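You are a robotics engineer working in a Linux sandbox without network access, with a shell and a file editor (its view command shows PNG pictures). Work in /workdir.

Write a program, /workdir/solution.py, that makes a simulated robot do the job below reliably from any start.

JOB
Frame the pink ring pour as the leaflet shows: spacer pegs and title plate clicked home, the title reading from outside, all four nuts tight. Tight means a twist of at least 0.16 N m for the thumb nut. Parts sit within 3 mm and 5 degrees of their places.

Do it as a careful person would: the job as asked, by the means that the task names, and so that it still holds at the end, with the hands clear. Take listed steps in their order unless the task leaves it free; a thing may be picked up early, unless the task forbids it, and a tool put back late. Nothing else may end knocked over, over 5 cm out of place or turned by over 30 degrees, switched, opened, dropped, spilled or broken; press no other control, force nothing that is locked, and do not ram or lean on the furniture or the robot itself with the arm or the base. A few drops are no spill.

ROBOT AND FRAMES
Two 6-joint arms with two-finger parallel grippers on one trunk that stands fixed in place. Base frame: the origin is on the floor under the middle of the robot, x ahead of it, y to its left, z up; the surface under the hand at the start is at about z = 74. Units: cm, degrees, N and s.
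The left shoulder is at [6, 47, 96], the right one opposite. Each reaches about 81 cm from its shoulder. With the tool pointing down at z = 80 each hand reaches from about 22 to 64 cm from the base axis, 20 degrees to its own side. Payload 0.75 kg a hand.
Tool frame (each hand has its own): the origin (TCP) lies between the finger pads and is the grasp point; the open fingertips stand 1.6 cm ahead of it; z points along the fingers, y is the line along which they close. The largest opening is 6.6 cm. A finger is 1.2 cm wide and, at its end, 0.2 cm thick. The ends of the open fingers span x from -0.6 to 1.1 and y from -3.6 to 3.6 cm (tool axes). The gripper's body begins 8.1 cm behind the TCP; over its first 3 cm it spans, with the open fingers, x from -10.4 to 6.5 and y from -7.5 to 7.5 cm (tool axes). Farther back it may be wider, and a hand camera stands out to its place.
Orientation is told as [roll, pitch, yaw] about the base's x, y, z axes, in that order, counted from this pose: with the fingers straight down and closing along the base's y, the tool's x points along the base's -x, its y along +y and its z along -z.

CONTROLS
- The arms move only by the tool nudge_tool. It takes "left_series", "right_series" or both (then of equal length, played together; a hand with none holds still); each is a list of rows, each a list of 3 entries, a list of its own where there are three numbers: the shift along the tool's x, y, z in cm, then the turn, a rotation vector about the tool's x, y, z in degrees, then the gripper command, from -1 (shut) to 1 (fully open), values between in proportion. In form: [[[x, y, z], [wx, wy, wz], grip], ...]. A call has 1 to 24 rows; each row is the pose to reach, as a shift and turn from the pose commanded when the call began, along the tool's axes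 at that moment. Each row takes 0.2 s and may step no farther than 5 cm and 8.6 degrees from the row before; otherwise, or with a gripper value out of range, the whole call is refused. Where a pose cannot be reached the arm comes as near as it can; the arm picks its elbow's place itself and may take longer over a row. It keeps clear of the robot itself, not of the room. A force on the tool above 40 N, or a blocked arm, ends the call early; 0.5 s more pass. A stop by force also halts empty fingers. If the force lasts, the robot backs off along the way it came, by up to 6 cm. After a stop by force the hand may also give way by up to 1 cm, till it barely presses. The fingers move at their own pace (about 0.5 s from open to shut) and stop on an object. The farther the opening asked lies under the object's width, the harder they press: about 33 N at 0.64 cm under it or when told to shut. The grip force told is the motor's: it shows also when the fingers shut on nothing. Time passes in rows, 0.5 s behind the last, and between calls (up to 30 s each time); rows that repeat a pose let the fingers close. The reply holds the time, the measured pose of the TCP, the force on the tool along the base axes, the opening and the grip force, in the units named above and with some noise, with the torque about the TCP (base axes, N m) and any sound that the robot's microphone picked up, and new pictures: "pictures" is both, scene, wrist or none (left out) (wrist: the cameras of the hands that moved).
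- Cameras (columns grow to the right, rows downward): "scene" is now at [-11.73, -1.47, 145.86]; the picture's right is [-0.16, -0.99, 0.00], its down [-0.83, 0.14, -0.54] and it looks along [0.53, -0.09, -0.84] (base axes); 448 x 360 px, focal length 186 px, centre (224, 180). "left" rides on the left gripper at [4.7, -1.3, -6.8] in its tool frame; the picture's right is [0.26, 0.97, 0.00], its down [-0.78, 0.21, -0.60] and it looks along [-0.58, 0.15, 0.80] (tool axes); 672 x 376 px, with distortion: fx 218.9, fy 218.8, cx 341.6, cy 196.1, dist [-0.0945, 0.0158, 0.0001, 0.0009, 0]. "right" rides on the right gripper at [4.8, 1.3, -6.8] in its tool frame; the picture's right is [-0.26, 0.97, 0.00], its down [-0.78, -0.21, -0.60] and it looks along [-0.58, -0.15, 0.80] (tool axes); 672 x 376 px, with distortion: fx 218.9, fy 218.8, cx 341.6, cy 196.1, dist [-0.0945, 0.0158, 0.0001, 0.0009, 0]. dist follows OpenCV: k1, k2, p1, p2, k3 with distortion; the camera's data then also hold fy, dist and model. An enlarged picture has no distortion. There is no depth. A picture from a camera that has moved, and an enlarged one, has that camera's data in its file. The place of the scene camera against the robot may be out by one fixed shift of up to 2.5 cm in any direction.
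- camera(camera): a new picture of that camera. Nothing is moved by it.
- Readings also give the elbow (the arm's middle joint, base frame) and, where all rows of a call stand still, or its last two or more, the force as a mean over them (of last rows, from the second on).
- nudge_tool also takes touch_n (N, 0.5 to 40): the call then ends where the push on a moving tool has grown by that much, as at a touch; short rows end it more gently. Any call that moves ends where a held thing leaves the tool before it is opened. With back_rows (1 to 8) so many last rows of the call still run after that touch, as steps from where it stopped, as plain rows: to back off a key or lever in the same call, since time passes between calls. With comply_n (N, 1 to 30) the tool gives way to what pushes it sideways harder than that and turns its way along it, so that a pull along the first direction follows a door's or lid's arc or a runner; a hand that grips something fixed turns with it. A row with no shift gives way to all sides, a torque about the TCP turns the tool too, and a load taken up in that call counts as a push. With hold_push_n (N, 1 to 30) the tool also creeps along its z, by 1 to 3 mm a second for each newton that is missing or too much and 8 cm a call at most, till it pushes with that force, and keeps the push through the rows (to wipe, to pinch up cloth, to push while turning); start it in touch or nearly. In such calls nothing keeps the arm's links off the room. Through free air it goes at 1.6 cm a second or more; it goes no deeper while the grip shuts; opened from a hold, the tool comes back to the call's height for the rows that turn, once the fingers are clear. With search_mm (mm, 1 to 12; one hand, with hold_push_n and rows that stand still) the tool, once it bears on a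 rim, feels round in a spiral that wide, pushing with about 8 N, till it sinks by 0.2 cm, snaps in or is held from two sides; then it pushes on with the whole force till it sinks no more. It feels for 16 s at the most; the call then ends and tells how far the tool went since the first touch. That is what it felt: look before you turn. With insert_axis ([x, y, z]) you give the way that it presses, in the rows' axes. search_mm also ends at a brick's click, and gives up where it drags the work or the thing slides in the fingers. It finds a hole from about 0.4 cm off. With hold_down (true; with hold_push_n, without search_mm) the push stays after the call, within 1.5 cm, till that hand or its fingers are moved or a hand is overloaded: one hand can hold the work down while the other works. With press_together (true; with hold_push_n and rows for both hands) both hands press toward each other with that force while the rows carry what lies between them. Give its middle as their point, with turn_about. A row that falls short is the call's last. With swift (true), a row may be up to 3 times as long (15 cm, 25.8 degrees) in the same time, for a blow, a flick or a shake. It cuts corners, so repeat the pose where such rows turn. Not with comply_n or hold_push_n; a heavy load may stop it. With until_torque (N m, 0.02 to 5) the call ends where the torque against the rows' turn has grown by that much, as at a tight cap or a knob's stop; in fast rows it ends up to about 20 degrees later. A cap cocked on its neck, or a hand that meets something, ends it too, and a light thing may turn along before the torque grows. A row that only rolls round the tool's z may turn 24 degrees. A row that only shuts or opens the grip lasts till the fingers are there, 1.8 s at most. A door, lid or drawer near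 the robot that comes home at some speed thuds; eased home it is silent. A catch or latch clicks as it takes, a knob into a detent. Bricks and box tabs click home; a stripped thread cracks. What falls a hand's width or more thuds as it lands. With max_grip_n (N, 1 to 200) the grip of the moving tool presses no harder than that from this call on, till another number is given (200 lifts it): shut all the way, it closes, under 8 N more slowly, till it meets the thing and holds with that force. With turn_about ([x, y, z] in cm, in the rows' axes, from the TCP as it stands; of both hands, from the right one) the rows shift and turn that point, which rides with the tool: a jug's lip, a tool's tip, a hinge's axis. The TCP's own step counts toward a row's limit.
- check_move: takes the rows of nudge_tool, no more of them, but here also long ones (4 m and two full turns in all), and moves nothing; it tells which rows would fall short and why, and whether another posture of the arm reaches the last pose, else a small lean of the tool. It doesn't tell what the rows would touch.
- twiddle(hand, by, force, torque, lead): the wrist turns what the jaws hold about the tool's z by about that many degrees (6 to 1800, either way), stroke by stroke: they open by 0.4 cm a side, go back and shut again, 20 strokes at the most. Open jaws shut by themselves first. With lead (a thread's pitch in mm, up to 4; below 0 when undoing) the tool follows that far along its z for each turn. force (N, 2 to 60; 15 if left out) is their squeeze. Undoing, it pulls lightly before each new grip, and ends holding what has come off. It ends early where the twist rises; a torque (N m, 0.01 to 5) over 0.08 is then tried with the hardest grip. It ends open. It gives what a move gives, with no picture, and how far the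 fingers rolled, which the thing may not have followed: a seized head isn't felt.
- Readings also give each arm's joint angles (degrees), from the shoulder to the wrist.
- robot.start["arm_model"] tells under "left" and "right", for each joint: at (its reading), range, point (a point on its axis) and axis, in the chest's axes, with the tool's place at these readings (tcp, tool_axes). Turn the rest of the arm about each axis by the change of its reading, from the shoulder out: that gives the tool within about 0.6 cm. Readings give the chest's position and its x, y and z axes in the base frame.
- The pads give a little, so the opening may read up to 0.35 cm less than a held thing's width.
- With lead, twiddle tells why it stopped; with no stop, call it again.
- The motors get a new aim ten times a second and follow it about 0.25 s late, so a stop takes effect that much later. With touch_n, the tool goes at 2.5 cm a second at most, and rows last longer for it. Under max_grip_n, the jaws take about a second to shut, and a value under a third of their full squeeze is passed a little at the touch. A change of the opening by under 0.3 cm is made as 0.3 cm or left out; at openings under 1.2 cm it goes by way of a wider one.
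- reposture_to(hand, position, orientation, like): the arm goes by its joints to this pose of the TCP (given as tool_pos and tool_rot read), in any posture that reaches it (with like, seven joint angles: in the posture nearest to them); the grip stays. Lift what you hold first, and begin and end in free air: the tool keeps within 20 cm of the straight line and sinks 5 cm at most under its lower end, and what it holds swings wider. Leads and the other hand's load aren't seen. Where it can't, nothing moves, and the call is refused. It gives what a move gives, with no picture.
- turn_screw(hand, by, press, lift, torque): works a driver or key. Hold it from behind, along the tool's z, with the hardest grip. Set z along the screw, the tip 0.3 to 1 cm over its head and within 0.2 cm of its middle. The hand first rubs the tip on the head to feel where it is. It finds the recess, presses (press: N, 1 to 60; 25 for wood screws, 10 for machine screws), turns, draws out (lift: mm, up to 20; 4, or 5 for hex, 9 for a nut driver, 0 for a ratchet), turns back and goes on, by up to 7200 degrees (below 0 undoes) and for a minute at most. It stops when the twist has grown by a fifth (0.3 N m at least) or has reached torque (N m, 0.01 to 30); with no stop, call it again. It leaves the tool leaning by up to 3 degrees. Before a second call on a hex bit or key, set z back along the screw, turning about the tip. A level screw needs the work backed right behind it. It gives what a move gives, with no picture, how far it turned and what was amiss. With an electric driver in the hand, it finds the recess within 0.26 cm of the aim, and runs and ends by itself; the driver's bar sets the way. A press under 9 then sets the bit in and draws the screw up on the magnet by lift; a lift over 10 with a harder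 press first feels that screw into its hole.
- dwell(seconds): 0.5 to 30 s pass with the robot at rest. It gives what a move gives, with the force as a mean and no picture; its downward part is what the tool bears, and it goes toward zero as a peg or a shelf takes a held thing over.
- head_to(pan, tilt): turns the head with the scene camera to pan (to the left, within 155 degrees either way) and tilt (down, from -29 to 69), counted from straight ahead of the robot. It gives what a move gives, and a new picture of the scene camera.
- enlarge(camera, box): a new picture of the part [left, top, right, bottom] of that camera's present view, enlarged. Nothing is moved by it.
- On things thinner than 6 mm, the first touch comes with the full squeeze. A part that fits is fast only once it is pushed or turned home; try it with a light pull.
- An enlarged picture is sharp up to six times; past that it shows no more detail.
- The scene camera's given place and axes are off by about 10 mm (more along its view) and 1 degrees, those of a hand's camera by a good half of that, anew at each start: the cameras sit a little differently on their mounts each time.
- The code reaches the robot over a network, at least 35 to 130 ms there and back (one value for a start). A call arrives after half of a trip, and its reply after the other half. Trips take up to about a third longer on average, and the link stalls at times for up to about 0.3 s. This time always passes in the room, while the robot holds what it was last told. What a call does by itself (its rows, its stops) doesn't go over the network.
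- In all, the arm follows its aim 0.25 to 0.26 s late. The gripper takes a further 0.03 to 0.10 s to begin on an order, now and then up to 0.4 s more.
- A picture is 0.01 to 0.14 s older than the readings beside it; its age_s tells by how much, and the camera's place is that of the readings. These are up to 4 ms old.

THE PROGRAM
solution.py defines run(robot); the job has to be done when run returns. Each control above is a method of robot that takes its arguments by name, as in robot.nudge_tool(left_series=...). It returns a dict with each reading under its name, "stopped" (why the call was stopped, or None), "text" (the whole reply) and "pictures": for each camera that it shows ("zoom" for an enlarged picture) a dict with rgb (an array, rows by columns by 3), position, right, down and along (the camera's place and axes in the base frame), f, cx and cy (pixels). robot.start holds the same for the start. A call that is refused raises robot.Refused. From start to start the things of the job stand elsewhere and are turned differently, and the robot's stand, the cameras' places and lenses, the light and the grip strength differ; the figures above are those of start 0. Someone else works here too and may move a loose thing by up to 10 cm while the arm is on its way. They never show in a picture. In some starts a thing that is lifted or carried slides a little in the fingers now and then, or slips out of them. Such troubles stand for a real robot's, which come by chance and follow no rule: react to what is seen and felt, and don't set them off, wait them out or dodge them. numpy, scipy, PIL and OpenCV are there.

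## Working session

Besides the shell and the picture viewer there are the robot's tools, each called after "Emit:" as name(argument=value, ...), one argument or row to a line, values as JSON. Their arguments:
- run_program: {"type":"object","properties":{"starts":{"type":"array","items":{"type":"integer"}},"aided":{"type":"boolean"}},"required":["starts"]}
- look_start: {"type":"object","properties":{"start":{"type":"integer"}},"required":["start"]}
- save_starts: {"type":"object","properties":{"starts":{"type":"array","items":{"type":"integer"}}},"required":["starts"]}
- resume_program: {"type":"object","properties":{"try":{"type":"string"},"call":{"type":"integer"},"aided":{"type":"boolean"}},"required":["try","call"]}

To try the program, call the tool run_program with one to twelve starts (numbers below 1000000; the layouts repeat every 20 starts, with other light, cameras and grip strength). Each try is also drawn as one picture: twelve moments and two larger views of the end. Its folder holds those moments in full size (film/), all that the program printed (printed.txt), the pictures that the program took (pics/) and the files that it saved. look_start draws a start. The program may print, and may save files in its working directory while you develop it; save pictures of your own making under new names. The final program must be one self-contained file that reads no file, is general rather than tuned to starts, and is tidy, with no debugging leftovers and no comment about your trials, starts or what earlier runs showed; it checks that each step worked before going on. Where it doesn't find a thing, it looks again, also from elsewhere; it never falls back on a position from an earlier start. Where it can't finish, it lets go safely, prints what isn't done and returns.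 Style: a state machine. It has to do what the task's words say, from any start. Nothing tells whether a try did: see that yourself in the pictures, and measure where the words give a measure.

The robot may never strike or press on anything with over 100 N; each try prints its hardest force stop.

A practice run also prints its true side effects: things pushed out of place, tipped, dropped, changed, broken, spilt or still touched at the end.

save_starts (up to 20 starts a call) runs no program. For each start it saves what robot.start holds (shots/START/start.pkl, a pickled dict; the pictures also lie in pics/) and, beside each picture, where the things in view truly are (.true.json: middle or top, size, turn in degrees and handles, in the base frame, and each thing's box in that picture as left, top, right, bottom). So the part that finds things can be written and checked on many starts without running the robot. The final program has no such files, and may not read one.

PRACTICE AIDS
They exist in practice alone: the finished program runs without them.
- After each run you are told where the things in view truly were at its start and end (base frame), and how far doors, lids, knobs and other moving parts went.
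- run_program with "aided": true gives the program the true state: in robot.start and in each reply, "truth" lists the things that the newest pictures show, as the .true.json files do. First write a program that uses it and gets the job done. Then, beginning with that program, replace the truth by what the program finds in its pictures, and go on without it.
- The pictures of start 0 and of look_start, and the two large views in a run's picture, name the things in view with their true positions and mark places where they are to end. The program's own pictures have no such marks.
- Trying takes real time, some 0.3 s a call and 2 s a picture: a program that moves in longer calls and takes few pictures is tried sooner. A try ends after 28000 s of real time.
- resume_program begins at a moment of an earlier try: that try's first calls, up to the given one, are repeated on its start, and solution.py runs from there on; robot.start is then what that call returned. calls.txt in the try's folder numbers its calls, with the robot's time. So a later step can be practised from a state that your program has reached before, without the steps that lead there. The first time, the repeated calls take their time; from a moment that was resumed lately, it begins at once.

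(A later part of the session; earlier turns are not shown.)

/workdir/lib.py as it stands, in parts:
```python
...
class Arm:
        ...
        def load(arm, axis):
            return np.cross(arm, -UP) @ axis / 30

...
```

```bash
cd /workdir; cat src/i_turning.py src/j_fitting.py
```

```text
# ---------------------------------------------------------------------------- turning the frame

class Turner:
    """The frame's far side is out of reach, so the frame is turned on the board by one of its mounted rails."""

    def __init__(self, hands):
        self.hands, self.bench = hands, hands.bench
        self.dead_ends = []  # places of seats to which no part could be brought
        self.tried = []  # where the frame was to be brought since a seat was last filled

    def seat_cost(self, seat, back, fetching):
        """How awkward it is to fill a seat while the frame lies at `back`. `fetching` has each arm's cost for that."""
        best = np.inf
        for arm, fetch in zip(self.hands.arms, fetching):
            if arm.stretch(back @ seat.pose @ holding(UP)) < 6:
                tools = [(cost, back @ seat.pose @ spin @ hold) for cost, _, hold in seat.kind.mounting
                         for spin in seat.kind.turns]
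                best = min(best, fetch + min(cost + arm.strain(T) + arm.stretch(T) for cost, T in tools))
        return best

    def fetching(self, kind):
        """What it costs each arm to get a part of some kind, at worst by way of the other arm."""
        ways = [cheapest(self.hands.way(arm, thing, None, kind.mounting) for thing in self.bench.things(kind))
                for arm in self.hands.arms]
        return [min(way.cost / 2 if way else np.inf, 4 + kind.size / 8) for way in ways]

    def plan(self, seats):
        """The frame pose from which to fill the next of some seats, and that seat. A second one in reach counts too."""
        bench, options = self.bench, []
        fetching = {kind: self.fetching(kind) for kind in {seat.kind for seat in seats}}
        stations = [bench.station(yaw_of(bench.home) + yaw) for yaw in range(0, 360, 15)]
        stations += [bench.drawn_out(T, *way) for T in stations for way in ((130, 8), (-130, 8), (-100, 14))]
        for back in [bench.back] + (stations + [bench.home] if self.handles() else []):
            costs = np.array([self.seat_cost(seat, back, fetching[seat.kind]) for seat in seats])
            costs += [4 * sum(near(back @ seat.pose, T, 2.5, 15) for T in self.dead_ends) for seat in seats]
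            swing = wrap(yaw_of(back) - yaw_of(bench.back))
            effort = 2.5 + abs(swing) / 90 + 0.1 * (swing > 0) + distance(back, stations[0]) / 10
            effort += 2 * sum(near(back, T, 2, 10) for T in self.tried)
            second = np.minimum(np.sort(costs)[1:2], 4).sum() / 2
            options.append((costs.min() + second + effort * (back is not bench.back), back, seats[costs.argmin()]))
        return min(options, key=lambda option: option[0])[1:]

    def handles(self):
        return [seat for seat in LOWER_SEATS + UPPER_SEATS if not self.bench.open_seats([seat])]

    def route(self, goal):
        """Poses of the frame, close together, from where it is to a goal."""
        start, poses = self.bench.back, []
        stations = [self.bench.station(yaw_of(T)) for T in (start, goal)] if angle_between(start, goal) > 10 else []
        corners = [start] + [T for T in stations if not near(T, start, 2.2, 1)] + [goal]
        for a, b in zip(corners, corners[1:]):
            n = int(max(distance(a, b) / 0.7, angle_between(a, b) / 4)) + 1
            poses += [between(a, b, (i + 1) / n) for i in range(n)]
        return poses

    def in_the_way(self):
        """The things that the turning frame would hit, but for those that were looked for there in vain."""
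        return [thing for thing in self.bench.loose if self.bench.sweep_gap(thing.kind, thing.pose) < 0.1
                and sum(distance(thing.pose, T @ shift(*TIP)) < 2.5 for T in self.hands.failures) < 2]

    def _best_grip(self, route):
        """The arm, the rail and the hold (in the frame's axes) that get farthest along a route, and how far that is."""
        bench, best = self.bench, (-np.inf, None)
        for seat in self.handles():
            if seat.kind is DRILLED_RAILS and not bench.open_seats([PLATE_SEAT]):
                holds = [hold for hold in seat.kind.holds if abs(apply(hold[2], TIP)[0]) > 4]
            else:
                holds = seat.kind.holds
            grips = [(cost, seat.pose @ spin @ hold) for cost, _, hold in holds for spin in seat.kind.turns]
            for arm in self.hands.arms:
                costs = self.hands.costs(arm, [bench.back @ grip for _, grip in grips], 2.4, Thing(seat.kind, None))
                for (own_cost, grip), cost in zip(grips, costs):
                    n = 0
                    while cost < np.inf and n < len(route) and arm.slack(route[n] @ grip) > 9:
                        n += 1
                    score = 0.6 * n + 4 * (n == len(route)) - cost - own_cost / 2
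                    if n > 1 and score > best[0]:
                        best = score, arm, seat, grip, n
        if best[1] is None:
            raise Setback("no hand can turn the frame")
        return best[1:]

    def _lead(self, poses):
        """Lead the gripped frame through a few poses. Tells whether it followed.

        The rail twists between the fingers, so the hold is taken afresh from where the head last saw the frame.
        """
        arm, bench = self.hands.arm, self.bench
        path = [T @ inverse(bench.back) @ arm.goal for T in poses]
        if min(map(arm.slack, path)) < 3:
            return False
        carried = inverse(arm.tool()) @ bench.back
        arm.follow(path, rest=1)
        bench.back = levelled(arm.tool() @ carried, bench.home[2, 3])
        bench.watch(arm)
        return near(bench.back, poses[-1], 2.6, 12) and arm.width < 2.65

    def drag(self, goal):
        """Take the frame toward a goal, as far as one grip allows."""
        hands, bench, route = self.hands, self.bench, self.route(goal)
        arm, seat, grip, count = self._best_grip(route)
        hands.use(arm)
        arm.set_opening(2.4 + seat.kind.spare)
        hands.go(bench.back @ grip @ shift(z=-4))
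        expected = bench.back
        bench.locate(arm, arm.look())
        if not near(expected, bench.back, 1.5, 5):
            return
        hands.grasp(bench.seen_back @ grip, 2.4, "rail")
        arm.move(shift(z=0.25) @ arm.goal)
        cuts = [0, *range(2, count, 4), count]
        if all(self._lead(route[a:b]) for a, b in zip(cuts, cuts[1:])):
            for _ in range(2):
                if not near(bench.back, route[count - 1], 0.6, 2.5):
                    self._lead([between(bench.back, route[count - 1], share) for share in (0.5, 1)])
        along = seat.pose[:3, 0]
        slip = (apply(inverse(bench.back) @ arm.tool(), TIP) - apply(grip, TIP)) @ along
        arm.move(bench.back @ shift(*slip * along + seat.outward(0.45)) @ grip, 0.5, rest=1)
        arm.open_to(2.4 + seat.kind.spare)
        arm.withdraw(4)
        bench.watch(arm)


# ---------------------------------------------------------------------------- fitting the parts

TIGHT, SNUG = 0.22, 0.1  # N m
PITCH, STROKE, NUT_OPENING = 0.1, 138, 3.6
DRAWING_OUT = ((6.2, -0.3, 23, 0.3, 2), (7.2, -0.4, 26, 0.4, 0), (8.6, -0.3, 33, 0.4, 0), (9.6, 6.2, 33, 1.5, 0))


def edgewise(y, z, pitch, skew, width=WIDEST):
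    """The tool pose that points at the picture's left edge and has its lower fingertip at (0, y, z)."""
    R = turn((pitch, 0, 0)) @ rot_z(skew) @ turn((90, 0, 0))
    return pose(R, np.array([0, y, z + 1.5 * R[2, 0]]) - R @ (TIP - [0, width / 2, 0]))


def propped(angle):
    """The picture with its left edge raised, and the rim of its right edge against the pegs' cones."""
    return shift(0, -5.45, 0) @ twist([0, 0, 0, angle, 0, 0]) @ shift(0, 5.55, 0)


class Fitter:
    """Puts each kind of part on its seat and makes it fast. `fast` tells whether the last one clicked or got tight."""

    def __init__(self, hands):
        self.hands, self.bench = hands, hands.bench
        self.fast, self.torque, self.presses, self.skew = False, TIGHT, 0, 0

    def insert(self, place):
        """Bring the held part into its place on the frame. Tells whether it went in; if so, it has been let go."""
        self.fast, self.torque, self.presses = False, TIGHT, 0
        self.hands.arm.heard.clear()
        skills = {PEGS: self._insert_peg, PAINTINGS: self._insert_painting, NUTS: self._start_nut,
                  PLATES: self._insert_plate}
        return skills.get(self.hands.thing.kind, self._insert_rail)(place)

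    def measure(self, seat, wide):
        """Where the part on a seat is, in that seat's axes, as seen by a hand. None if it is not there."""
        hands, bench, kind = self.hands, self.bench, seat.kind
        thing = Thing(kind, bench.back @ seat.pose)
        overhead = bench.locate(hands.arm, wide, [thing.solid()])
        place = thing.pose = bench.seen_back @ seat.pose
        view = hands.view(wide, thing)
        if kind.small or kind is PAINTINGS:
            fit = examine(thing, view, bench.screens())
        else:
            fit = best_fit(Fit(view + overhead, kind.shape, shift(z=z) @ place, (0.1, 0.1, 0.3, 1, 2, 0.5),
                               others=bench.screens()) for z in (0, 1.3))
        if fit.quality < (SURE if kind.small else 0.5):
            return None
        return min((inverse(place) @ fit.pose @ spin for spin in kind.turns), key=lambda T: abs(yaw_of(T)))

    def judge(self, kind, seen):
        """Whether a measured part is caught on its seat, so that it can be made fast, and whether it is done."""
        if seen is None:
            return False, False
        off, height, tilt = distance(seen, np.eye(4)), seen[2, 3], tilt_of(seen)
        if kind is PAINTINGS:
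            return True, height < 0.4 and near(seen, np.eye(4), 0.3, 2.5)
        if not kind.small:
            return False, off < 0.3 and height < 0.4
        most_off, most_tilt = {PEGS: (0.22, 6.5), PLATES: (0.5, 15), NUTS: (1.1, 15)}[kind]
        caught = off < most_off and tilt < most_tilt and -0.4 < height < 1.2
        return caught, caught and self.fast and height < 0.28

    # pegs and plate

    def _click(self, point):
        """Push harder and harder, until the part snaps in."""
        arm = self.hands.arm
        for force in (5, 10, 14, 18, 22, 26):
            arm.push(-force * UP, point)
            self.fast = "snap" in " ".join(arm.heard)
            if self.fast:
                break

    def _push_in(self, target, pins):
        """Feel the pins, whose tips are at a point of the held part, into their holes and click them home."""
        hands = self.hands
        hands.line_up(target, 1.05, pins)
        hands.bring(target, 0.75, 0.25)
        hands.arm.rub(0.22, 0.4)
        self._click(apply(hands.held, pins))
        if self.fast or hands.height_over(target) < 0.4:
            hands.let_go()
            return True
        hands.arm.push(np.zeros(3), rest=0)
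        return False

    def _insert_peg(self, place):
        return self._push_in(self.hands.hover(place, 1.9)[0], (0, 0, -1.5))

    def _insert_plate(self, place):
        """The rail has play on its studs, so its holes are measured on their own."""
        hands, seat = self.hands, LOWER_SEATS[0].pose
        _, view = hands.hover(place, 2.4)
        rail = Fit(view, LOWER_RAIL[:1] + PLATE_HOLES, self.bench.seen_back @ seat, (0.05, 0.05, 0.01, 0.05, 0.05, 0.2),
                   (8, 5, 3, 3), [hands.thing.solid()])
        return self._push_in(rail.pose @ inverse(seat) @ place, (0, 0, -1.1))

    def _best_tool(self, tools, width, kind):
        """Choose an arm and one of some tool poses, each given with a cost of its own. Gives its index."""
        hands = self.hands
        own_costs, poses = zip(*tools)
        costs = np.array([hands.costs(arm, poses, width, Thing(kind, None)) + own_costs + 2 * (arm is not hands.arm)
                          for arm in hands.arms])
        if costs.min() == np.inf:
            raise Setback("no hand reaches that place on the frame")
        arm, index = np.unravel_index(costs.argmin(), costs.shape)
        hands.use(hands.arms[arm])
        return index

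    def press(self, kind, seen):
        """Press the plate or a peg home with the fingertips. One that is pressed in full makes no second click."""
        width = 1.7 if kind is PEGS else 0
        tools = [(abs(tilt) / 8, levelled(seen, seen[2, 3]) @ holding((0, 0, abs(tilt) / 100), spin, tilt))
                 for spin in range(0, 360, 30) for tilt in range(-36, 37, 12)]
        goal, arm = tools[self._best_tool(tools, width, PLATES)][1], self.hands.arm
        arm.set_opening(width)
        arm.heard.clear()
        self.hands.go(shift(z=2) @ goal)
        arm.line_up(shift(z=0.25) @ goal)
        arm.move(shift(z=-0.3) @ goal, 0.25, rest=2)
        self._click(TIP)
        self.presses += 1
        self.fast |= self.presses > 1
        arm.push(np.zeros(3), rest=0)
        arm.set_opening(3)
        arm.withdraw(7)

    # rails

    def _insert_rail(self, place):
        """Thread the rail onto its studs, and slide it down bearing outward, so that the laps pass each other."""
        hands = self.hands
        lap = hands.thing.kind.shape[1].low[2]
        top = STUD_TOP - lap
        target, _ = hands.hover(place, top + 1.3)
        hands.line_up(target, top + 0.25, (0, 0, lap), 0.25)
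        if hands.feel_down(target, top - 0.7, True) > top - 0.5:
            return False
        outward = shift(*self.bench.back[:3, :3] @ unit(place[:3, 3]) * 0.4)
        hands.arm.move(outward @ hands.arm.goal)
        if hands.feel_down(outward @ target, top - 1.5, False) > top - 1.2 or self._has_tipped():
            return False
        if hands.feel_down(outward @ target, 0.15, False) > 0.45:
            return False
        hands.let_go()
        return True

    def _has_tipped(self):
        """Whether the held rail has tipped in the fingers, as it does when one end stays on the tip of its stud."""
        hands, thing, wide = self.hands, self.hands.thing, self.hands.arm.look()
        thing.pose, grip = wide.tool @ hands.held, shift(*apply(inverse(hands.held), TIP))
        view = [wide] + self.bench.locate(hands.arm, wide, [thing.solid()])
        fit = best_fit(Fit(view, thing.kind.shape, thing.pose @ grip @ pose(rot_y(pitch)) @ inverse(grip),
                           (0.3, 0.1, 0.3, 0.4, 3, 1), (12, 8, 5, 3, 3), self.bench.screens()) for pitch in (0, -6, 6))
        tipped = fit.quality > 0.5 and tilt_of(fit.pose) > 3.5
        if tipped:
            hands.held = inverse(wide.tool) @ fit.pose
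        return tipped

    # nuts

    def _start_nut(self, place):
        """Rub the nut about on its stud's tip until it sinks onto it, and give it a first half turn."""
        hands, arm = self.hands, self.hands.arm
        target, _ = hands.hover(place, 2.3)
        foot = np.array([0, 0, -1.2])
        hands.line_up(target, 1.4, foot)
        hands.bring(target, 1.0, 0.2)
        arm.rub(0.2, 0.55)
        for radius in (0.25, 0.4):
            if hands.height_over(target) > 0.68:
                miss = apply(target, foot) - apply(arm.tool() @ hands.held, foot)
                arm.shift_by_wrist(apply(hands.held, foot), miss * [1, 1, 0])
                arm.rub(radius, 0.05)
        if hands.height_over(target) > 0.72:
            return False
        hold, angles = inverse(target) @ arm.goal, np.arange(0, np.clip(155 - arm.wrist_roll(), 1, 200), 8)
        arm.follow([target @ flat(0, 0, -PITCH * angle / 360, -angle) @ hold for angle in angles], rest=1)
        hands.let_go()
        return True

    def tighten(self, nut, height):
        """Run a nut down stroke by stroke, from a height over its seat, and turn it slowly once it is snug."""
        hands, place = self.hands, levelled(nut, nut[2, 3] - height)
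        tools = [(0, place @ flat(0, 0, 0.1, yaw) @ NUT_GRIP) for yaw in range(0, 360, 45)]
        goal, arm = tools[self._best_tool(tools, 2.0, NUTS)][1], hands.arm
        goal = goal @ flat(0, 0, 0, -arm.side * arm.joints_for(goal)[5])
        arm.set_opening(NUT_OPENING)
        hands.go(shift(z=2.2) @ goal)
        with hands.trying(goal):
            hands.reach_round(goal, NUTS.name)
        arm.relax()
        for _ in range(12):
            if height > 0.12:
                arm.roll_to(-STROKE)
            place, centred = self._centre_on_nut(place, height)
            if not centred:
                break
            start = arm.wrist_roll()
            hands.shut_on(2.0, NUTS.name)
            snug = arm.roll_to(STROKE, 23 if height > 0.3 else 11.5, until_torque=SNUG)
            height = max(height - PITCH * (arm.wrist_roll() - start) / 360, 0.13)
            arm.open_to(NUT_OPENING)
            if snug:
                self._last_turn()
                break
        arm.withdraw()

    def _centre_on_nut(self, place, height):
        """Keep the open fingers round the nut, which takes the frame along if it is gripped askew."""
        arm = self.hands.arm
        fit = Fit([arm.look()], NUT, shift(z=height) @ place, (0.3, 0.3, 0.1, 1, 1, 0.1), (6, 4, 3, 2))
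        if fit.quality > 0.6:
            place = flat(*fit.pose[:2, 3], place[2, 3])
        grip = np.array([0, 0, 1.2])
        miss = (place[:3, 3] - apply(arm.tool(), grip)) * [1, 1, 0]
        if 0.1 < np.linalg.norm(miss) < 0.6:
            arm.shift_by_wrist(grip, miss)
        over_rail = apply(arm.tool(), TIP)[2] - place[2, 3] + 1.2
        return place, np.linalg.norm(miss) < 0.6 and 0.1 < over_rail < 0.75

    def _last_turn(self):
        arm = self.hands.arm
        if arm.wrist_roll() > 60:
            arm.roll_to(60)
        self.hands.shut_on(2.0, NUTS.name)
        torque, self.torque = self.torque, max(self.torque - 0.015, 0.19)
        self.fast = arm.roll_to(arm.wrist_roll() + 39, 3, until_torque=torque)
        arm.open_to(NUT_OPENING)

    # the picture

    def _best_skew(self, arm, origin):
        """How far askew the hand must come so as to reach both the picture and its place."""
        place = self.bench.back @ PAINTING_SEAT.pose
        ways = [(origin, (9.8, 1.6, 21)), (origin, (5.2, -0.9, 20))] + [(place, way[:3]) for way in DRAWING_OUT]
        return max((0, 5, 10, 15), key=lambda skew: min(9, *(arm.slack(T @ edgewise(*way, skew)) for T, way in ways)))

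    def take_painting(self, thing):
        """The picture is wider than the hand opens, so the left hand takes it by its edge, from the side."""
        hands, arm = self.hands, self.hands.arms[0]
        arm.set_opening(WIDEST)
        fit = examine(thing, [hands.look_from(apply(thing.pose, (0, 2, 1.8)), 12, [arm])], ())
        if fit.quality < 0.6:
            hands.failures.append(arm.goal)
            raise Setback("the picture is not where it was seen")
        T = thing.pose = levelled(fit.pose, fit.pose[2, 3])
        skew = self.skew = self._best_skew(arm, T)
        arm.travel(T @ edgewise(9.8, 1.6, 21, skew), CARRY_HEIGHT + 2.5, rest=2)
        arm.line_up(T @ edgewise(9.2, -0.85, 20, skew), TIP - [0, WIDEST / 2, 0], tolerance=0.2, spin_tolerance=3)
        arm.move(T @ edgewise(5.2, -0.9, 20, skew), 0.8, rest=2)
        for width in (5.2, 3.8, 2.6, 0):
            arm.open_to(width)
        if abs(arm.width - 1.75) > 0.4:
            raise Setback("the fingers missed the picture")
        hands.lift(thing, inverse(edgewise(4.85, 0.9, 0, skew, 0)), shift(z=4.8) @ arm.goal)

    def _insert_painting(self, place):
        target, _ = self.hands.hover(place @ propped(19), 4.4)
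        self.hands.line_up(target, 1.3, (0, -5.55, 0), 0.8)
        self.lay_painting(target @ inverse(propped(19)))
        return True

    def lay_painting(self, place):
        """Set the picture's right edge down, lower its left edge, and draw the lower finger out from under it."""
        hands, arm = self.hands, self.hands.arm
        hands.bring(place @ propped(19), 0, 0.3)
        lower, higher = (apply(place @ propped(angle), (0, 5.5, 0.9)) for angle in (12, 19))
        arm.move(shift(*lower - higher) @ arm.goal, 0.3, rest=2)
        hands.thing = None
        for width in (2.4, 3.2, 4.2, 5.4, WIDEST):
            arm.open_to(width)
        for y, z, pitch, step, rest in DRAWING_OUT:
            arm.move(place @ edgewise(y, z, pitch, self.skew), step, rest)

    def nudge_painting(self, seen):
        """Push the edge that stands out most to its place, so that the picture drops over the cones."""
        place, pushes = self.bench.seen_back @ PAINTING_SEAT.pose, []
        for side in (flat(0, 0, 0, yaw) for yaw in range(0, 360, 90)):
            for point in ((7.6, -4.5, 0), (7.6, 0, 0), (7.6, 4.5, 0)):
                excess, _, rise = apply(inverse(place @ side) @ seen @ side, point) - point
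                pushes += [(abs(tilt) / 12 + abs(point[1]) / 20 - 12 * excess, excess, place @ side,
                            holding((7.75, point[1], max(rise, 0) + 0.9), spin, tilt))
                           for spin in (-90, 90) for tilt in (-24, -12, 0, 12, 24)]
        tools = [(cost, side @ touch) for cost, _, side, touch in pushes]
        _, excess, side, touch = pushes[self._best_tool(tools, 0, PLATES)]
        arm, start = self.hands.arm, side @ shift(excess + 0.7) @ touch
        arm.set_opening(0)
        self.hands.go(shift(z=3) @ start)
        arm.line_up(start, tolerance=0.15, spin_tolerance=4)
        arm.move(side @ shift(-0.15) @ touch, 0.15, rest=3)
        arm.move(side @ shift(0.6) @ touch, 0.4)
        arm.withdraw()
```

```bash
cd /workdir; cat src/k_job.py src/dev.py
```

```text
# ---------------------------------------------------------------------------- the state machine

class Job:
    """Each state is a method that does one step, checks it, and returns the next state."""

    MOST_STEPS, MOST_SETBACKS = 400, 40

    def __init__(self, robot):
        self.robot, self.overview = robot, Overview(robot)
        self.arms = Arm(robot, "left"), Arm(robot, "right")
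        self.bench = self.hands = self.turner = self.fitter = None
        self.seat = None  # the seat that is being filled
        self.place = None  # where on the frame the held part is to go
        self.placed = False  # whether a part lies on the seat, not yet found to be fast
        self.seen = None  # how that part was last seen, in the seat's axes
        self.origin = None  # where the picture was taken from
        self.station = None  # where the frame is being brought
        self.steps = self.setbacks = self.tries = self.doubts = self.searches = self.homeward = 0

    def run(self, state):
        while state and self.steps < self.MOST_STEPS and self.setbacks < self.MOST_SETBACKS:
            state = self.step(state)
        self.finish()

    def step(self, state):
        self.steps += 1
        try:
            return state()
        except (Setback, self.robot.Refused, np.linalg.LinAlgError) as setback:
            print(f"{state.__name__}: {setback}")
            self.setbacks += 1
            return self.recover if self.bench else self.prepare

    # getting ready

    def prepare(self):
        """Find the frame back, and learn from it where the hands truly are."""
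        for arm in self.arms:
            arm.resync()
            arm.park()
        pan, tilt = HEAD_AIMS[self.setbacks % len(HEAD_AIMS)]
        self.robot.head_to(pan=pan, tilt=tilt)
        first = self.overview.find_back()
        calibration = Calibration(self.arms, first)
        for arm in self.arms:
            used = calibration.learn(arm)
            arm.park()
            if used < 5:
                raise Setback(f"the {arm.name} hand hardly sees the frame back")
        last = self.overview.find_back()
        if np.linalg.norm(np.subtract(*self.overview.wide.pixels([first[:3, 3], last[:3, 3]]))) > 0.6:
            raise Setback("the frame back has moved")
        self.bench = Bench(self.overview, calibration.back, last)
        self.hands = Hands(self.arms, self.bench)
        self.turner, self.fitter = Turner(self.hands), Fitter(self.hands)
        return self.survey

    def survey(self):
        for arm in self.arms:
            arm.park()
        self.bench.survey()
        return self.choose

    def search(self):
        """A part is missing: look again with the head, and then over the whole board with the hands."""
        bench, self.searches = self.bench, self.searches + 1
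        if self.searches > 4:
            return None
        self.survey()
        points = [apply(bench.board, (x + 2 * self.searches, side * y, 0))
                  for x, side in ((-15, 1), (-2, -1)) for y in range(-30, 31, 12)]
        if self.seat:
            points.insert(0, apply(bench.back @ self.seat.pose, (0, 0, -2)))
        for point in points:
            if self.missing():
                self.hands.look_for(self.missing(), point)
        return self.choose

    # deciding

    def due(self):
        """The open seats of the leaflet's present step."""
        return next(filter(None, map(self.bench.open_seats, STEPS)), [])

    def missing(self):
        """The kinds of which fewer parts are known than that step needs."""
        kinds = [seat.kind for seat in self.due()]
        return {kind for kind in kinds if len(self.bench.things(kind)) < kinds.count(kind)}

    def choose(self):
        self.tries = 0
        if any(not self.searches or not self.bench.things(kind) for kind in self.missing()):
            return self.search
        if any(thing.has_fallen() for thing in self.bench.loose):
            return self.stand_up
        if PAINTING_SEAT in self.due():
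            self.seat = PAINTING_SEAT
            return self.take_painting
        if self.due():
            self.station, self.seat = self.turner.plan(self.due())
            return self.take if self.station is self.bench.back else self.make_room
        self.station, self.homeward = self.bench.home, self.homeward + 1
        return None if near(self.bench.back, self.station, 4, 25) or self.homeward > 2 else self.turn_frame

    # moving the frame and the parts about

    def make_room(self):
        """Put aside what the turning frame would hit."""
        self.survey()
        for thing in self.turner.in_the_way():
            _, spot = self.hands.best_spot(thing)
            if spot is not None:
                return self.shift_to(thing, spot, self.make_room)
        return self.turn_frame

    def turn_frame(self):
        self.tries += 1
        self.turner.drag(self.station)
        if self.tries < 6 and not near(self.bench.back, self.station, 0.8 + 0.5 * self.tries, 3 + 3 * self.tries):
            return self.turn_frame
        self.turner.tried.append(self.station)
        return self.choose

    def stand_up(self):
        """Swing a part that has fallen over toward upright, and let it settle."""
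        hands, thing = self.hands, next(thing for thing in self.bench.loose if thing.has_fallen())
        way = hands.best_righting(thing)
        if way is None:
            thing.remembered = False
            hands.failures.append(thing.pose @ holding((0, 0, 0)))
            raise Setback(f"no hand reaches the fallen {thing.kind.name}")
        target = hands.fetch(thing, way.target, thing.kind.rolling)
        if target is None:
            return self.choose
        hands.set_down(target)
        thing.remembered = thing.has_fallen()
        return self.survey

    def relay(self):
        """No hand can bring a part to the seat from where it lies, so one is first put where a hand can."""
        place = self.bench.back @ self.seat.pose
        options = [(*self.hands.best_spot(thing, place), thing) for thing in self.bench.things(self.seat.kind)]
        _, spot, thing = min(options, key=lambda option: option[0])
        if spot is None:
            self.turner.dead_ends.append(place)
            for thing in self.bench.things(self.seat.kind):
                self.hands.inspect(thing)
            raise Setback(f"no {thing.kind.name} can be brought to its seat")
        return self.shift_to(thing, spot, self.take)

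    def shift_to(self, thing, spot, then):
        target = self.hands.fetch(thing, spot, thing.kind.holds)
        if target is None:
            self.hands.failures.append(thing.pose @ holding((0, 0, 0)))
            return self.choose
        self.hands.set_down(target)
        return then

    # filling a seat

    def take(self):
        hands, kind = self.hands, self.seat.kind
        place = self.bench.back @ self.seat.pose
        ways = [hands.best_way(thing, place, kind.mounting) for thing in self.bench.things(kind)]
        way = cheapest(way for way in ways if way and self.bench.is_over_frame(way.thing)) or cheapest(ways)
        if way is None:
            return self.relay
        target = hands.fetch(way.thing, place, kind.mounting)
        if target is None:
            return self.choose
        self.place, self.tries = inverse(self.bench.back) @ target, 0
        return self.insert

    def take_painting(self):
        thing = self.bench.things(PAINTINGS)[0]
        self.fitter.take_painting(thing)
        self.place, self.origin = self.seat.pose, thing.pose
        return self.insert

    def insert(self):
        self.placed, self.tries = True, self.tries + 1
        if self.fitter.insert(self.place):
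            self.tries = 0
            return self.verify
        if self.tries < 3:
            return self.insert
        self.hands.failures.append(self.hands.arm.goal)
        self.placed = False
        raise Setback(f"the {self.seat.kind.name} does not go in")

    def verify(self):
        """Look at the seat, and tell from what is seen and what was felt whether it is done."""
        hands, bench, seat, kind = self.hands, self.bench, self.seat, self.seat.kind
        middle = (bench.back @ seat.pose)[:3, 3]
        in_view = self.tries == 0 and kind is not PAINTINGS and distance(hands.arm.goal, pose(None, middle)) < 9
        wide = hands.arm.look() if in_view else hands.look_from(middle, 7 if kind.small else 13)
        self.seen, self.tries = self.fitter.measure(seat, wide), self.tries + 1
        caught, done = self.fitter.judge(kind, self.seen)
        self.doubts = 0 if caught else self.doubts + 1
        if done:
            bench.filled.append(seat)
            self.placed, self.searches, self.doubts, self.turner.tried = False, 0, 0, []
            return self.choose
        if caught and self.tries < 12:
            return self.fasten
        if not caught and self.doubts < (3 if self.seen is None else 2):
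            hands.failures.append(hands.arm.goal)
            return self.verify
        self.placed, self.doubts = False, 0
        if self.seen is None:
            raise Setback(f"the {kind.name} is not on its seat")
        if kind is PAINTINGS or kind is NUTS and caught and self.seen[2, 3] < 0.6:
            return None
        bench.loose.append(Thing(kind, bench.seen_back @ seat.pose @ self.seen, True))
        return self.choose

    def fasten(self):
        kind, seen = self.seat.kind, self.bench.seen_back @ self.seat.pose @ self.seen
        if kind is NUTS:
            self.fitter.tighten(seen, self.seen[2, 3])
        elif kind is PAINTINGS:
            self.fitter.nudge_painting(seen)
        else:
            self.fitter.press(kind, seen)
        return self.verify

    # setbacks and the end

    def recover(self):
        """Get the hand clear and empty, and find out how things stand."""
        self.empty_hand()
        return self.verify if self.placed else self.survey

    def empty_hand(self):
        """A held part is put back on the board, unless it may be caught on its seat."""
        hands, arm = self.hands, self.hands.arm
        thing, hands.thing = hands.thing, None
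        if thing and self.placed:
            away = np.linalg.norm((inverse(self.bench.back @ self.seat.pose) @ arm.tool() @ hands.held)[:3, 3])
            thing, self.placed = thing if away > 1.1 else None, away < 4
        if thing is None or arm.width < 0.8:
            if arm.tool()[2, 3] < CARRY_HEIGHT - 2:
                arm.open_to(WIDEST if tilt_of(arm.goal) < 125 else arm.width + 0.8)
                arm.withdraw()
            arm.resync()
            return
        arm.move(shift(z=4) @ arm.goal, 0.8, rest=2)
        arm.resync()
        hands.thing, self.placed = thing, False
        if thing.kind is PAINTINGS:
            hands.carry(self.origin @ propped(19), 1.5)
            self.fitter.lay_painting(shift(z=-0.4) @ self.origin)
        else:
            hands.put_down()

    def finish(self):
        for _ in range(3):
            try:
                if self.bench:
                    self.empty_hand()
                for arm in self.arms:
                    arm.park()
                break
            except (Setback, self.robot.Refused) as setback:
                print(f"finish: {setback}")
        undone = [seat.kind.name for seat in (self.bench.open_seats(SEATS) if self.bench else SEATS)]
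        print("Not done: " + ", ".join(undone) + "." if undone else "The picture is framed.")


def run(robot):
    job = Job(robot)
    job.run(job.prepare)
# ======== development harness (not part of the final program)
import pickle, os, sys, time, traceback, json, glob
np.set_printoptions(precision=2, suppress=True, linewidth=200)
class Recorder:
    def __init__(s, robot):
        s._r = robot; s.start = robot.start; s.Refused = robot.Refused; s.log = []; s.n = 0; s.t = 0; s.truth = {}
        s._rec('start', {}, robot.start)
    def _rec(s, name, k, r):
        e = {a: v for a, v in r.items() if a != 'pictures'}
        e['pictures'] = {c: {a: v for a, v in p.items() if a != 'rgb'} for c, p in (r.get('pictures') or {}).items()}
        s.t = r.get('time_s', s.t); s.log.append((s.n, name, k, e))
    def __getattr__(s, name):
        if name.startswith('_'): raise AttributeError(name)
        f = getattr(s._r, name)
        def g(**k):
            s.n += 1
            try: r = f(**k)
            except s.Refused as e:
                s.log.append((s.n, name, k, {'refused': str(e)})); raise
            s._rec(name, k, r)
            x = [l for l in r.get('text', '').split('\n') if l and not l.startswith(('left_', 'right_', 'chest', 'head pan', 'time_s', 'left joints', 'right joints', 'taken', 'truth', 'stops so far'))]
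            if x and name not in ('camera', 'enlarge'): print('    #%d %.0fs %s: %s' % (s.n, s.t, name, ' | '.join(x)[:400]))
            return r
        return g
    def __reduce__(s): return (dict, ())
    def save(s): pickle.dump(s.log, open('log.pkl', 'wb'))
class Replay:
    class Refused(Exception): pass
    def __init__(s, folder):
        s.folder = folder; s.log = pickle.load(open(folder + '/log.pkl', 'rb')); s.i = 0; s.n = s.log[0][0]; s.t = 0
        have = sorted({int(os.path.basename(f).split('_')[0]) for f in glob.glob(folder + '/pics/*.png')} - {0}); want = [e[0] for e in s.log[1:] if e[3].get('pictures')]
        s.num = dict(zip(want[::-1], have[::-1])); s.start = s.get(0)
    def get(s, i):
        n, name, k, e = s.log[i]
        if 'refused' in e: raise s.Refused(e['refused'])
        e = dict(e); s.t = e.get('time_s', s.t)
        fs = {c: '%s/pics/%03d_%s.png' % (s.folder, s.num.get(n, 0), c) for c in e['pictures']}
        e['pictures'] = {c: dict(p, rgb=np.ascontiguousarray(cv2.imread(fs[c])[..., ::-1])) for c, p in e['pictures'].items() if os.path.exists(fs[c])}
        return e
    def seek(s, n): s.i = [e[0] for e in s.log].index(n); s.n = n
    def __getattr__(s, name):
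        if name.startswith('_'): raise AttributeError(name)
        def g(**k):
            s.i += 1; s.n += 1
            if s.i >= len(s.log) or s.log[s.i][1] != name: raise SystemExit('replay diverges at call %d: %s' % (s.n, name))
            return s.get(s.i)
        return g
    def __reduce__(s): return (dict, ())
    def save(s): pass
def overlay(fit, k=0, sc=1):
    o = fit.outlines[k]; a = sum(len(x.points) for x in fit.outlines[:k]); m = fit.matched[a:a + len(o.points)]
    im = cv2.resize(o.picture.rgb[..., ::-1].copy(), None, fx=sc, fy=sc, interpolation=cv2.INTER_CUBIC)
    for (u, v), g in zip(o.picture.pixels(apply(fit.pose, o.points)), m):
        cv2.circle(im, (int((u + .5) * sc * 16 - 8), int((v + .5) * sc * 16 - 8)), 14, (0, 255, 0) if g else (255, 0, 255), -1, cv2.LINE_AA, 4)
    return im
def drawn(picture, items, sc=1):
    im = cv2.resize(picture.rgb[..., ::-1].copy(), None, fx=sc, fy=sc, interpolation=cv2.INTER_CUBIC)
    for shape, T in items:
        for u, v in Outline(picture, shape, T).pixels:
            cv2.circle(im, (int((u + .5) * sc * 16 - 8), int((v + .5) * sc * 16 - 8)), 14, (0, 255, 0), -1, cv2.LINE_AA, 4)
    return im
def sheet(ims, cols, path='/workdir/v/a.png', sc=1):
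    H = max(i.shape[0] for i in ims); W = max(i.shape[1] for i in ims); rows = -(-len(ims) // cols)
    out = np.zeros((rows * H, cols * W, 3), np.uint8)
    for k, i in enumerate(ims): out[k // cols * H:k // cols * H + i.shape[0], k % cols * W:k % cols * W + i.shape[1]] = i
    cv2.imwrite(path, out if sc == 1 else cv2.resize(out, None, fx=sc, fy=sc, interpolation=cv2.INTER_AREA))
def P(T): return np.r_[T[:3, 3], yaw_of(T), tilt_of(T)]
def attach(job, r):
    job.robot = job.overview.robot = r
    for a in job.arms: a.robot = r
def checkpoint(job, tag=''):
    r = job.robot
    if isinstance(r, Recorder): pickle.dump((r.n, r.t, job), open('ck_%04d_%s.pkl' % (r.n, tag), 'wb')); r.save()
    print('== #%d %.0fs %s' % (r.n, r.t, tag))
def restore(r, folder, n):
    n, t, job = pickle.load(open(sorted(glob.glob('/workdir/runs/%s/ck_%04d_*.pkl' % (folder, n)))[-1], 'rb'))
    attach(job, r)
    if isinstance(r, Recorder): r.n = n; r.log[0] = (n,) + r.log[0][1:]
    return job
def truths(name, start):
    return [t for t in json.load(open('/workdir/shots/%d/pics/000_scene.true.json' % (start % 20)))['things'] if t['name'] == name]
def this_start(): return int(os.getcwd().split('start')[-1].split('_')[0])
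def harness(robot, main):
    r = Recorder(robot); keep = sys.stdout; sys.stdout = open('out.txt', 'w', buffering=1)
    try: main(r)
    except Exception: traceback.print_exc(file=sys.stdout); print('CRASH', traceback.format_exc()[-300:], file=keep)
    finally: r.save(); sys.stdout = keep
def revive(p): p.smooth = cv2.GaussianBlur(p.rgb.astype(np.float32), (0, 0), 0.7); return p
def shape_fit(views, fn, par, rounds=5, reaches=(10, 6, 4, 3), free=(.5, .5, .5, 5, 5, 5)):
    keys = list(par); par = dict(par)
    for k in range(rounds):
        H = np.eye(len(keys)); g = np.zeros(len(keys)); fits = []
        for v in views:
            fit = Fit([v[0]], fn(**par), v[1], free, reaches); v[1] = T = fit.pose; fits.append(fit)
            if not fit.outlines: continue
            o = fit.outlines[0]; eye = apply(inverse(T), v[0].camera[:3, 3]); r = o.misses(T); pts = o.points; J = []
            for key in keys:
                Q = np.concatenate([p.edges(eye) for p in fn(**dict(par, **{key: par[key] + 1e-4}))])[:, :3]
                if len(Q) == len(o.kept): o.points = Q[o.kept]; J.append((o.misses(T) - r) / 1e-4); o.points = pts
                else: J.append(0 * r)
            J = np.stack(J, 1); J[abs(J) > 500] = 0; K = np.stack([(o.misses(T @ twist(e * 1e-3)) - r) / 1e-3 for e in np.eye(6)], 1)
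            w = (o.weights / (1 + (r / (3 if k < rounds - 2 else 1.2)) ** 2) ** 2)[:, None]; M = np.linalg.inv(K.T @ (K * w) + np.diag(1 / np.array(free) ** 2)); C = J.T @ (K * w)
            H += J.T @ (J * w) - C @ M @ C.T; g += J.T @ (w[:, 0] * r) - C @ M @ (K.T @ (w[:, 0] * r))
        for key, x in zip(keys, np.clip(-np.linalg.solve(H, g), -.1, .1)): par[key] += x
    print({k: round(float(v), 3) for k, v in par.items()}, np.array([f.quality for f in fits]))
    return par, fits
def keep(name, im):
    cv2.imwrite(name + '.jpg', im)
def say(a, tag=''):
    T = a.tool(); print('  %-10s #%d tip %s miss %s rot %s F %s w %.2f' % (tag, a.robot.n, apply(T, TIP), apply(T, TIP) - apply(a.goal, TIP), turn_of(T @ inverse(a.goal)), a.force, a.width))

KINDS={k.name:k for k in (PEGS,NUTS,PLATES,DRILLED_RAILS,LOWER_RAILS,UPPER_RAILS,PAINTINGS)}
def kind_named(n): return KINDS[n]
Kind.__reduce__=lambda k:(kind_named,(k.name,))
Picture.__getstate__=lambda p:{k:v for k,v in p.__dict__.items() if k!='smooth'}
def _set(p,d): p.__dict__.update(d); revive(p)
Picture.__setstate__=_set
def seat_numbered(i): return SEATS[i]
Seat.__reduce__=lambda s:(seat_numbered,(SEATS.index(s),))
def _setb(b,d): b.__dict__.update(d); b.filled=[SEATS[s] if isinstance(s,int) else s for s in b.filled]
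Bench.__setstate__=_setb
NOW={'r':None,'draw':True}
def _n(): return NOW['r'].n if NOW['r'] is not None else -1
def _keepfit(fit,tag):
    if NOW['draw'] and fit.outlines and isinstance(NOW['r'],Recorder):
        ims=[overlay(fit,k) for k in range(len(fit.outlines))]
        for k,im in enumerate(ims): cv2.imwrite('f_%04d_%s%d.jpg'%(_n(),tag,k),im)
def _wrap(owner,name,after):
    f=getattr(owner,name) if not isinstance(owner,dict) else owner[name]
    def g(*a,**k):
        t=time.process_time(); res=f(*a,**k); after(res,time.process_time()-t,*a,**k); return res
    g.__name__=name
    if isinstance(owner,dict): owner[name]=g
    else: setattr(owner,name,g)
def _ex(fit,t,thing,view,*a,**k):
    print('  examine %s #%d q %.2f %s (was %s) %.1fs'%(thing.kind.name,_n(),fit.quality,P(fit.pose),P(thing.pose),t)); _keepfit(fit,'ex')
def _wa(res,t,b,*a,**k): print('  watch #%d %s %s %.1fs'%(_n(),res is not None,P(b.back),t))
def _lo(res,t,b,arm,wide,*a,**k):
    print('  locate #%d %s d %s'%(_n(),P(b.seen_back),twist_of(inverse(b.back)@b.seen_back)))
def _fd(res,t,h,target,until,rubbing): print('    feel_down #%d until %.2f -> %.2f F %s'%(_n(),until,res,h.arm.force))
def _ru(res,t,a,radius,sink): print('    rub #%d r %.2f tip %s F %s'%(_n(),radius,apply(a.tool(),TIP),a.force))
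def _le(res,t,tu,poses): print('    lead #%d %s want %s w %.2f F %s'%(_n(),res,P(poses[-1]),tu.hands.arm.width,tu.hands.arm.force))
def _cn(res,t,f,place,height):
    a=f.hands.arm; print('    centre #%d h %.2f nut %s moved %s miss %s over %.2f %s'%(_n(),height,res[0][:3,3],(res[0]-place)[:2,3],(res[0][:3,3]-apply(a.tool(),(0,0,1.2)))[:2],apply(a.tool(),TIP)[2]-place[2,3]+1.2,res[1]))
def _ch(res,t,h,view):
    print('  held #%d %s %s w %.2f'%(_n(),res,twist_of(h.held),h.arm.width))
    if NOW['draw'] and isinstance(NOW['r'],Recorder):
        for k,v in enumerate(view[-1:] if h.thing.kind.small else view): cv2.imwrite('f_%04d_held%d.jpg'%(_n(),k),drawn(v,[h.thing.solid()]))
def _me(res,t,f,seat,wide): print('  measured #%d %s %s fast %s'%(_n(),seat.kind.name,None if res is None else P(res),f.fast))
def _sv(res,t,b):
    print('  survey %.1fs'%t,'; '.join('%s %s'%(x.kind.name,P(x.pose)[[0,1,3]].round(1)) for x in b.loose))
def _pl(res,t,tu,seats): print('  plan %.1fs back %s seat %d stay %s'%(t,P(res[0]),SEATS.index(res[1]),res[0] is tu.bench.back))
def _gr(res,t,h,goal,width,name): say(h.arm,'grasp '+h.arm.name)
def _lu(res,t,h,target,height,*a,**k): say(h.arm,'lineup %.2f'%h.height_over(target))
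def _br(res,t,h,target,height,*a,**k): print('    bring #%d h %.2f -> %.2f F %s'%(_n(),height,h.height_over(target),h.arm.force))
def _ro(res,t,a,angle,*b,**k): print('    roll #%d %.0f j6 %.0f z %.2f w %.2f %s'%(_n(),angle,a.joints[5],a.tool()[2,3],a.width,a.stopped or ''))
def _bs(res,t,h,thing,place=None): print('  best_spot %.1fs %s %.2f %s'%(t,thing.kind.name,res[0],None if res[1] is None else P(res[1])))
def _bg(res,t,tu,route): print('  grip %.1fs %s %s n %d/%d'%(t,res[0].name,apply(res[2],TIP),res[3],len(route)))
def _cl(res,t,c,arm): print('  learned %s %d offsets %s back %s'%(arm.name,res,arm.offsets,P(c.back)))
_wrap(globals(),'examine',_ex); _wrap(Bench,'watch',_wa); _wrap(Bench,'locate',_lo); _wrap(Hands,'feel_down',_fd); _wrap(Arm,'rub',_ru); _wrap(Turner,'_lead',_le); _wrap(Fitter,'_centre_on_nut',_cn); _wrap(Hands,'check_hold',_ch); _wrap(Fitter,'measure',_me); _wrap(Bench,'survey',_sv)
_wrap(Turner,'plan',_pl); _wrap(Hands,'grasp',_gr); _wrap(Hands,'line_up',_lu); _wrap(Hands,'bring',_br); _wrap(Arm,'roll_to',_ro); _wrap(Hands,'best_spot',_bs)
_wrap(Turner,'_best_grip',_bg); _wrap(Calibration,'learn',_cl)
_bf=best_fit
def best_fit(fits):
    f=_bf(fits); NOW['fit']=f; return f
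def _ht(res,t,f):
    fit=NOW['fit']; print('    tipped #%d %s q %.2f tilt %.1f rel %s'%(_n(),res,fit.quality,tilt_of(fit.pose),twist_of(inverse(f.hands.thing.pose)@fit.pose))); _keepfit(fit,'tip')
_wrap(Fitter,'_has_tipped',_ht)
class Stop(Exception): pass
_step=Job.step
def _dev_step(job,state):
    NOW['r']=job.robot; job.state_name=state.__name__
    checkpoint(job,state.__name__)
    if NOW.get('stop') and NOW['stop'](job,state.__name__): raise Stop()
    return _step(job,state)
Job.step=_dev_step
def go(r,stop=None):
    """Run the job from the start, or from the checkpoint whose readings match robot.start."""
    NOW['stop']=stop; NOW['r']=r; t=r.start.get('time_s',0); job=None; state='prepare'
    if t>0:
        for f in sorted(glob.glob('/workdir/runs/%s_start%d/ck_*.pkl'%(NOW.get('from','*'),this_start())))[::-1]:
            try: n,tt,j=pickle.load(open(f,'rb'))
            except Exception: continue
            if n==NOW.get('ck') or (not NOW.get('ck') and abs(tt-t)<0.051 and abs(j.arms[0].width-r.start['left_width'])<0.03):
                job=j; attach(job,r); r.n=n; r.log[0]=(n,)+r.log[0][1:]; state=job.state_name; print('resumed from',f); break
        assert job, 'no checkpoint at %s'%t
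    else: job=Job(r)
    try: job.run(getattr(job,state))
    except Stop: print('stopped')
    print('END steps %d setbacks %d t %.0f filled %d'%(job.steps,job.setbacks,r.t,len(job.bench.filled) if job.bench else 0))
    print('END steps %d setbacks %d t %.0f filled %d'%(job.steps,job.setbacks,r.t,len(job.bench.filled) if job.bench else 0),file=sys.__stdout__)
    return job
```

```bash
cd /workdir; cp -r src src_v5; grep -n "MOUNTS\|place_camera\|\.mount\b" *.py src/*.py | grep -v "^lib.py" | head -40; python3 - <<'E'
import pickle
log=pickle.load(open('runs/048_start78/log.pkl','rb'))
for e in log:
    if e[1] in('camera','enlarge'):
        print(e[0],e[1],e[2],list(e[3].keys())); 
        if e[0]>14: break
E
```

```text
an36.py:7:    print(folder,twist_of(inverse(MOUNTS[name])@a.mount),a.offsets)
an37.py:14:            p=np.array(re.search(r'\[(.*?)\]',h[0]).group(1).split(),float)[:3]; e=j.hands.held[:3,3]; c=j.hands.arm.mount[:3,3]
an37.py:18:        s+=' | %s depth %5.2f y %5.2f n%d'%(twist_of(inverse(MOUNTS[a.name])@a.mount)[:3],*(np.median(D[a.name],0) if D[a.name] else (9,9)),len(D[a.name]))
an39.py:10:        first=twist_of(inverse(MOUNTS[n])@inverse(tool(e,n))@told(e['pictures'][n]))
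an39.py:13:            if name=='camera' and k['camera']==n: D.append(twist_of(inverse(MOUNTS[n])@inverse(tool(e,n))@told(x['pictures'][n])))
an5.py:5:    d=list(e['pictures'].values())[0]; p=Picture(d); p.width=[x[3][name+'_width'] for x in r.log[:r.i+1] if name+'_width' in x[3]][-1]; return a.place_camera(p)
lib35.py:424:MOUNTS = {"left": twist([4.755, -1.262, -6.769, -31.163, -23.97, 72.403]),
lib35.py:465:        self.offsets, self.mount = np.zeros(6), MOUNTS[name]
lib35.py:546:    def place_camera(self, picture):
lib35.py:548:        picture.joints = self.backward(picture.told @ inverse(MOUNTS[self.name]))
lib35.py:550:        picture.camera = picture.tool @ self.mount
lib35.py:557:        return self.place_camera(picture)
lib35.py:966:            arm.offsets, arm.mount = own[:6].copy(), MOUNTS[arm.name] @ twist(own[6:])
lib35.py:971:        misses = [weight @ twist_of(inverse(self.back) @ arm.forward(joints + arm.offsets) @ arm.mount @ seen)
lib36.py:424:MOUNTS = {"left": twist([4.755, -1.262, -6.769, -31.163, -23.97, 72.403]),
lib36.py:465:        self.offsets, self.mount = np.zeros(6), MOUNTS[name]
lib36.py:546:    def place_camera(self, picture):
lib36.py:548:        picture.joints = self.backward(picture.told @ inverse(MOUNTS[self.name]))
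lib36.py:550:        picture.camera = picture.tool @ self.mount
lib36.py:557:        return self.place_camera(picture)
lib36.py:981:            arm.offsets, arm.mount = own[:6].copy(), MOUNTS[arm.name] @ twist(own[6:])
lib36.py:986:        misses = [weight @ twist_of(inverse(self.back) @ arm.forward(joints + arm.offsets) @ arm.mount @ seen)
twin.py:38:            C=pose(Rotation.from_euler('xyz',r[camera+'_tool_rot'],degrees=True).as_matrix()@TOOL_DOWN,r[camera+'_tool_pos'])@MOUNTS[camera]
src/c_arm.py:7:MOUNTS = {"left": twist([4.755, -1.262, -6.769, -31.163, -23.97, 72.403]),
src/c_arm.py:48:        self.offsets, self.mount = np.zeros(6), MOUNTS[name]
src/c_arm.py:134:    def place_camera(self, picture):
src/c_arm.py:136:        picture.joints = self.backward(picture.told @ inverse(MOUNTS[self.name]))
src/c_arm.py:138:        picture.camera = picture.tool @ self.mount
src/c_arm.py:145:        return self.place_camera(picture)
src/e_survey.py:99:            arm.offsets, arm.mount = own[:6].copy(), MOUNTS[arm.name] @ twist(own[6:])
src/e_survey.py:104:        misses = [weight @ twist_of(inverse(self.back) @ arm.forward(joints + arm.offsets) @ arm.mount @ seen)
6 camera {'camera': 'scene'} ['stopped', 'text', 'taken', 'pictures']
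7 enlarge {'camera': 'scene', 'box': [152, 146, 251, 217]} ['stopped', 'text', '4.53 times; it has an f, cx and cy of its own', 'pictures']
9 camera {'camera': 'left'} ['stopped', 'text', 'taken', 'pictures']
11 camera {'camera': 'left'} ['stopped', 'text', 'taken', 'pictures']
13 camera {'camera': 'left'} ['stopped', 'text', 'taken', 'pictures']
15 camera {'camera': 'left'} ['stopped', 'text', 'taken', 'pictures']
```

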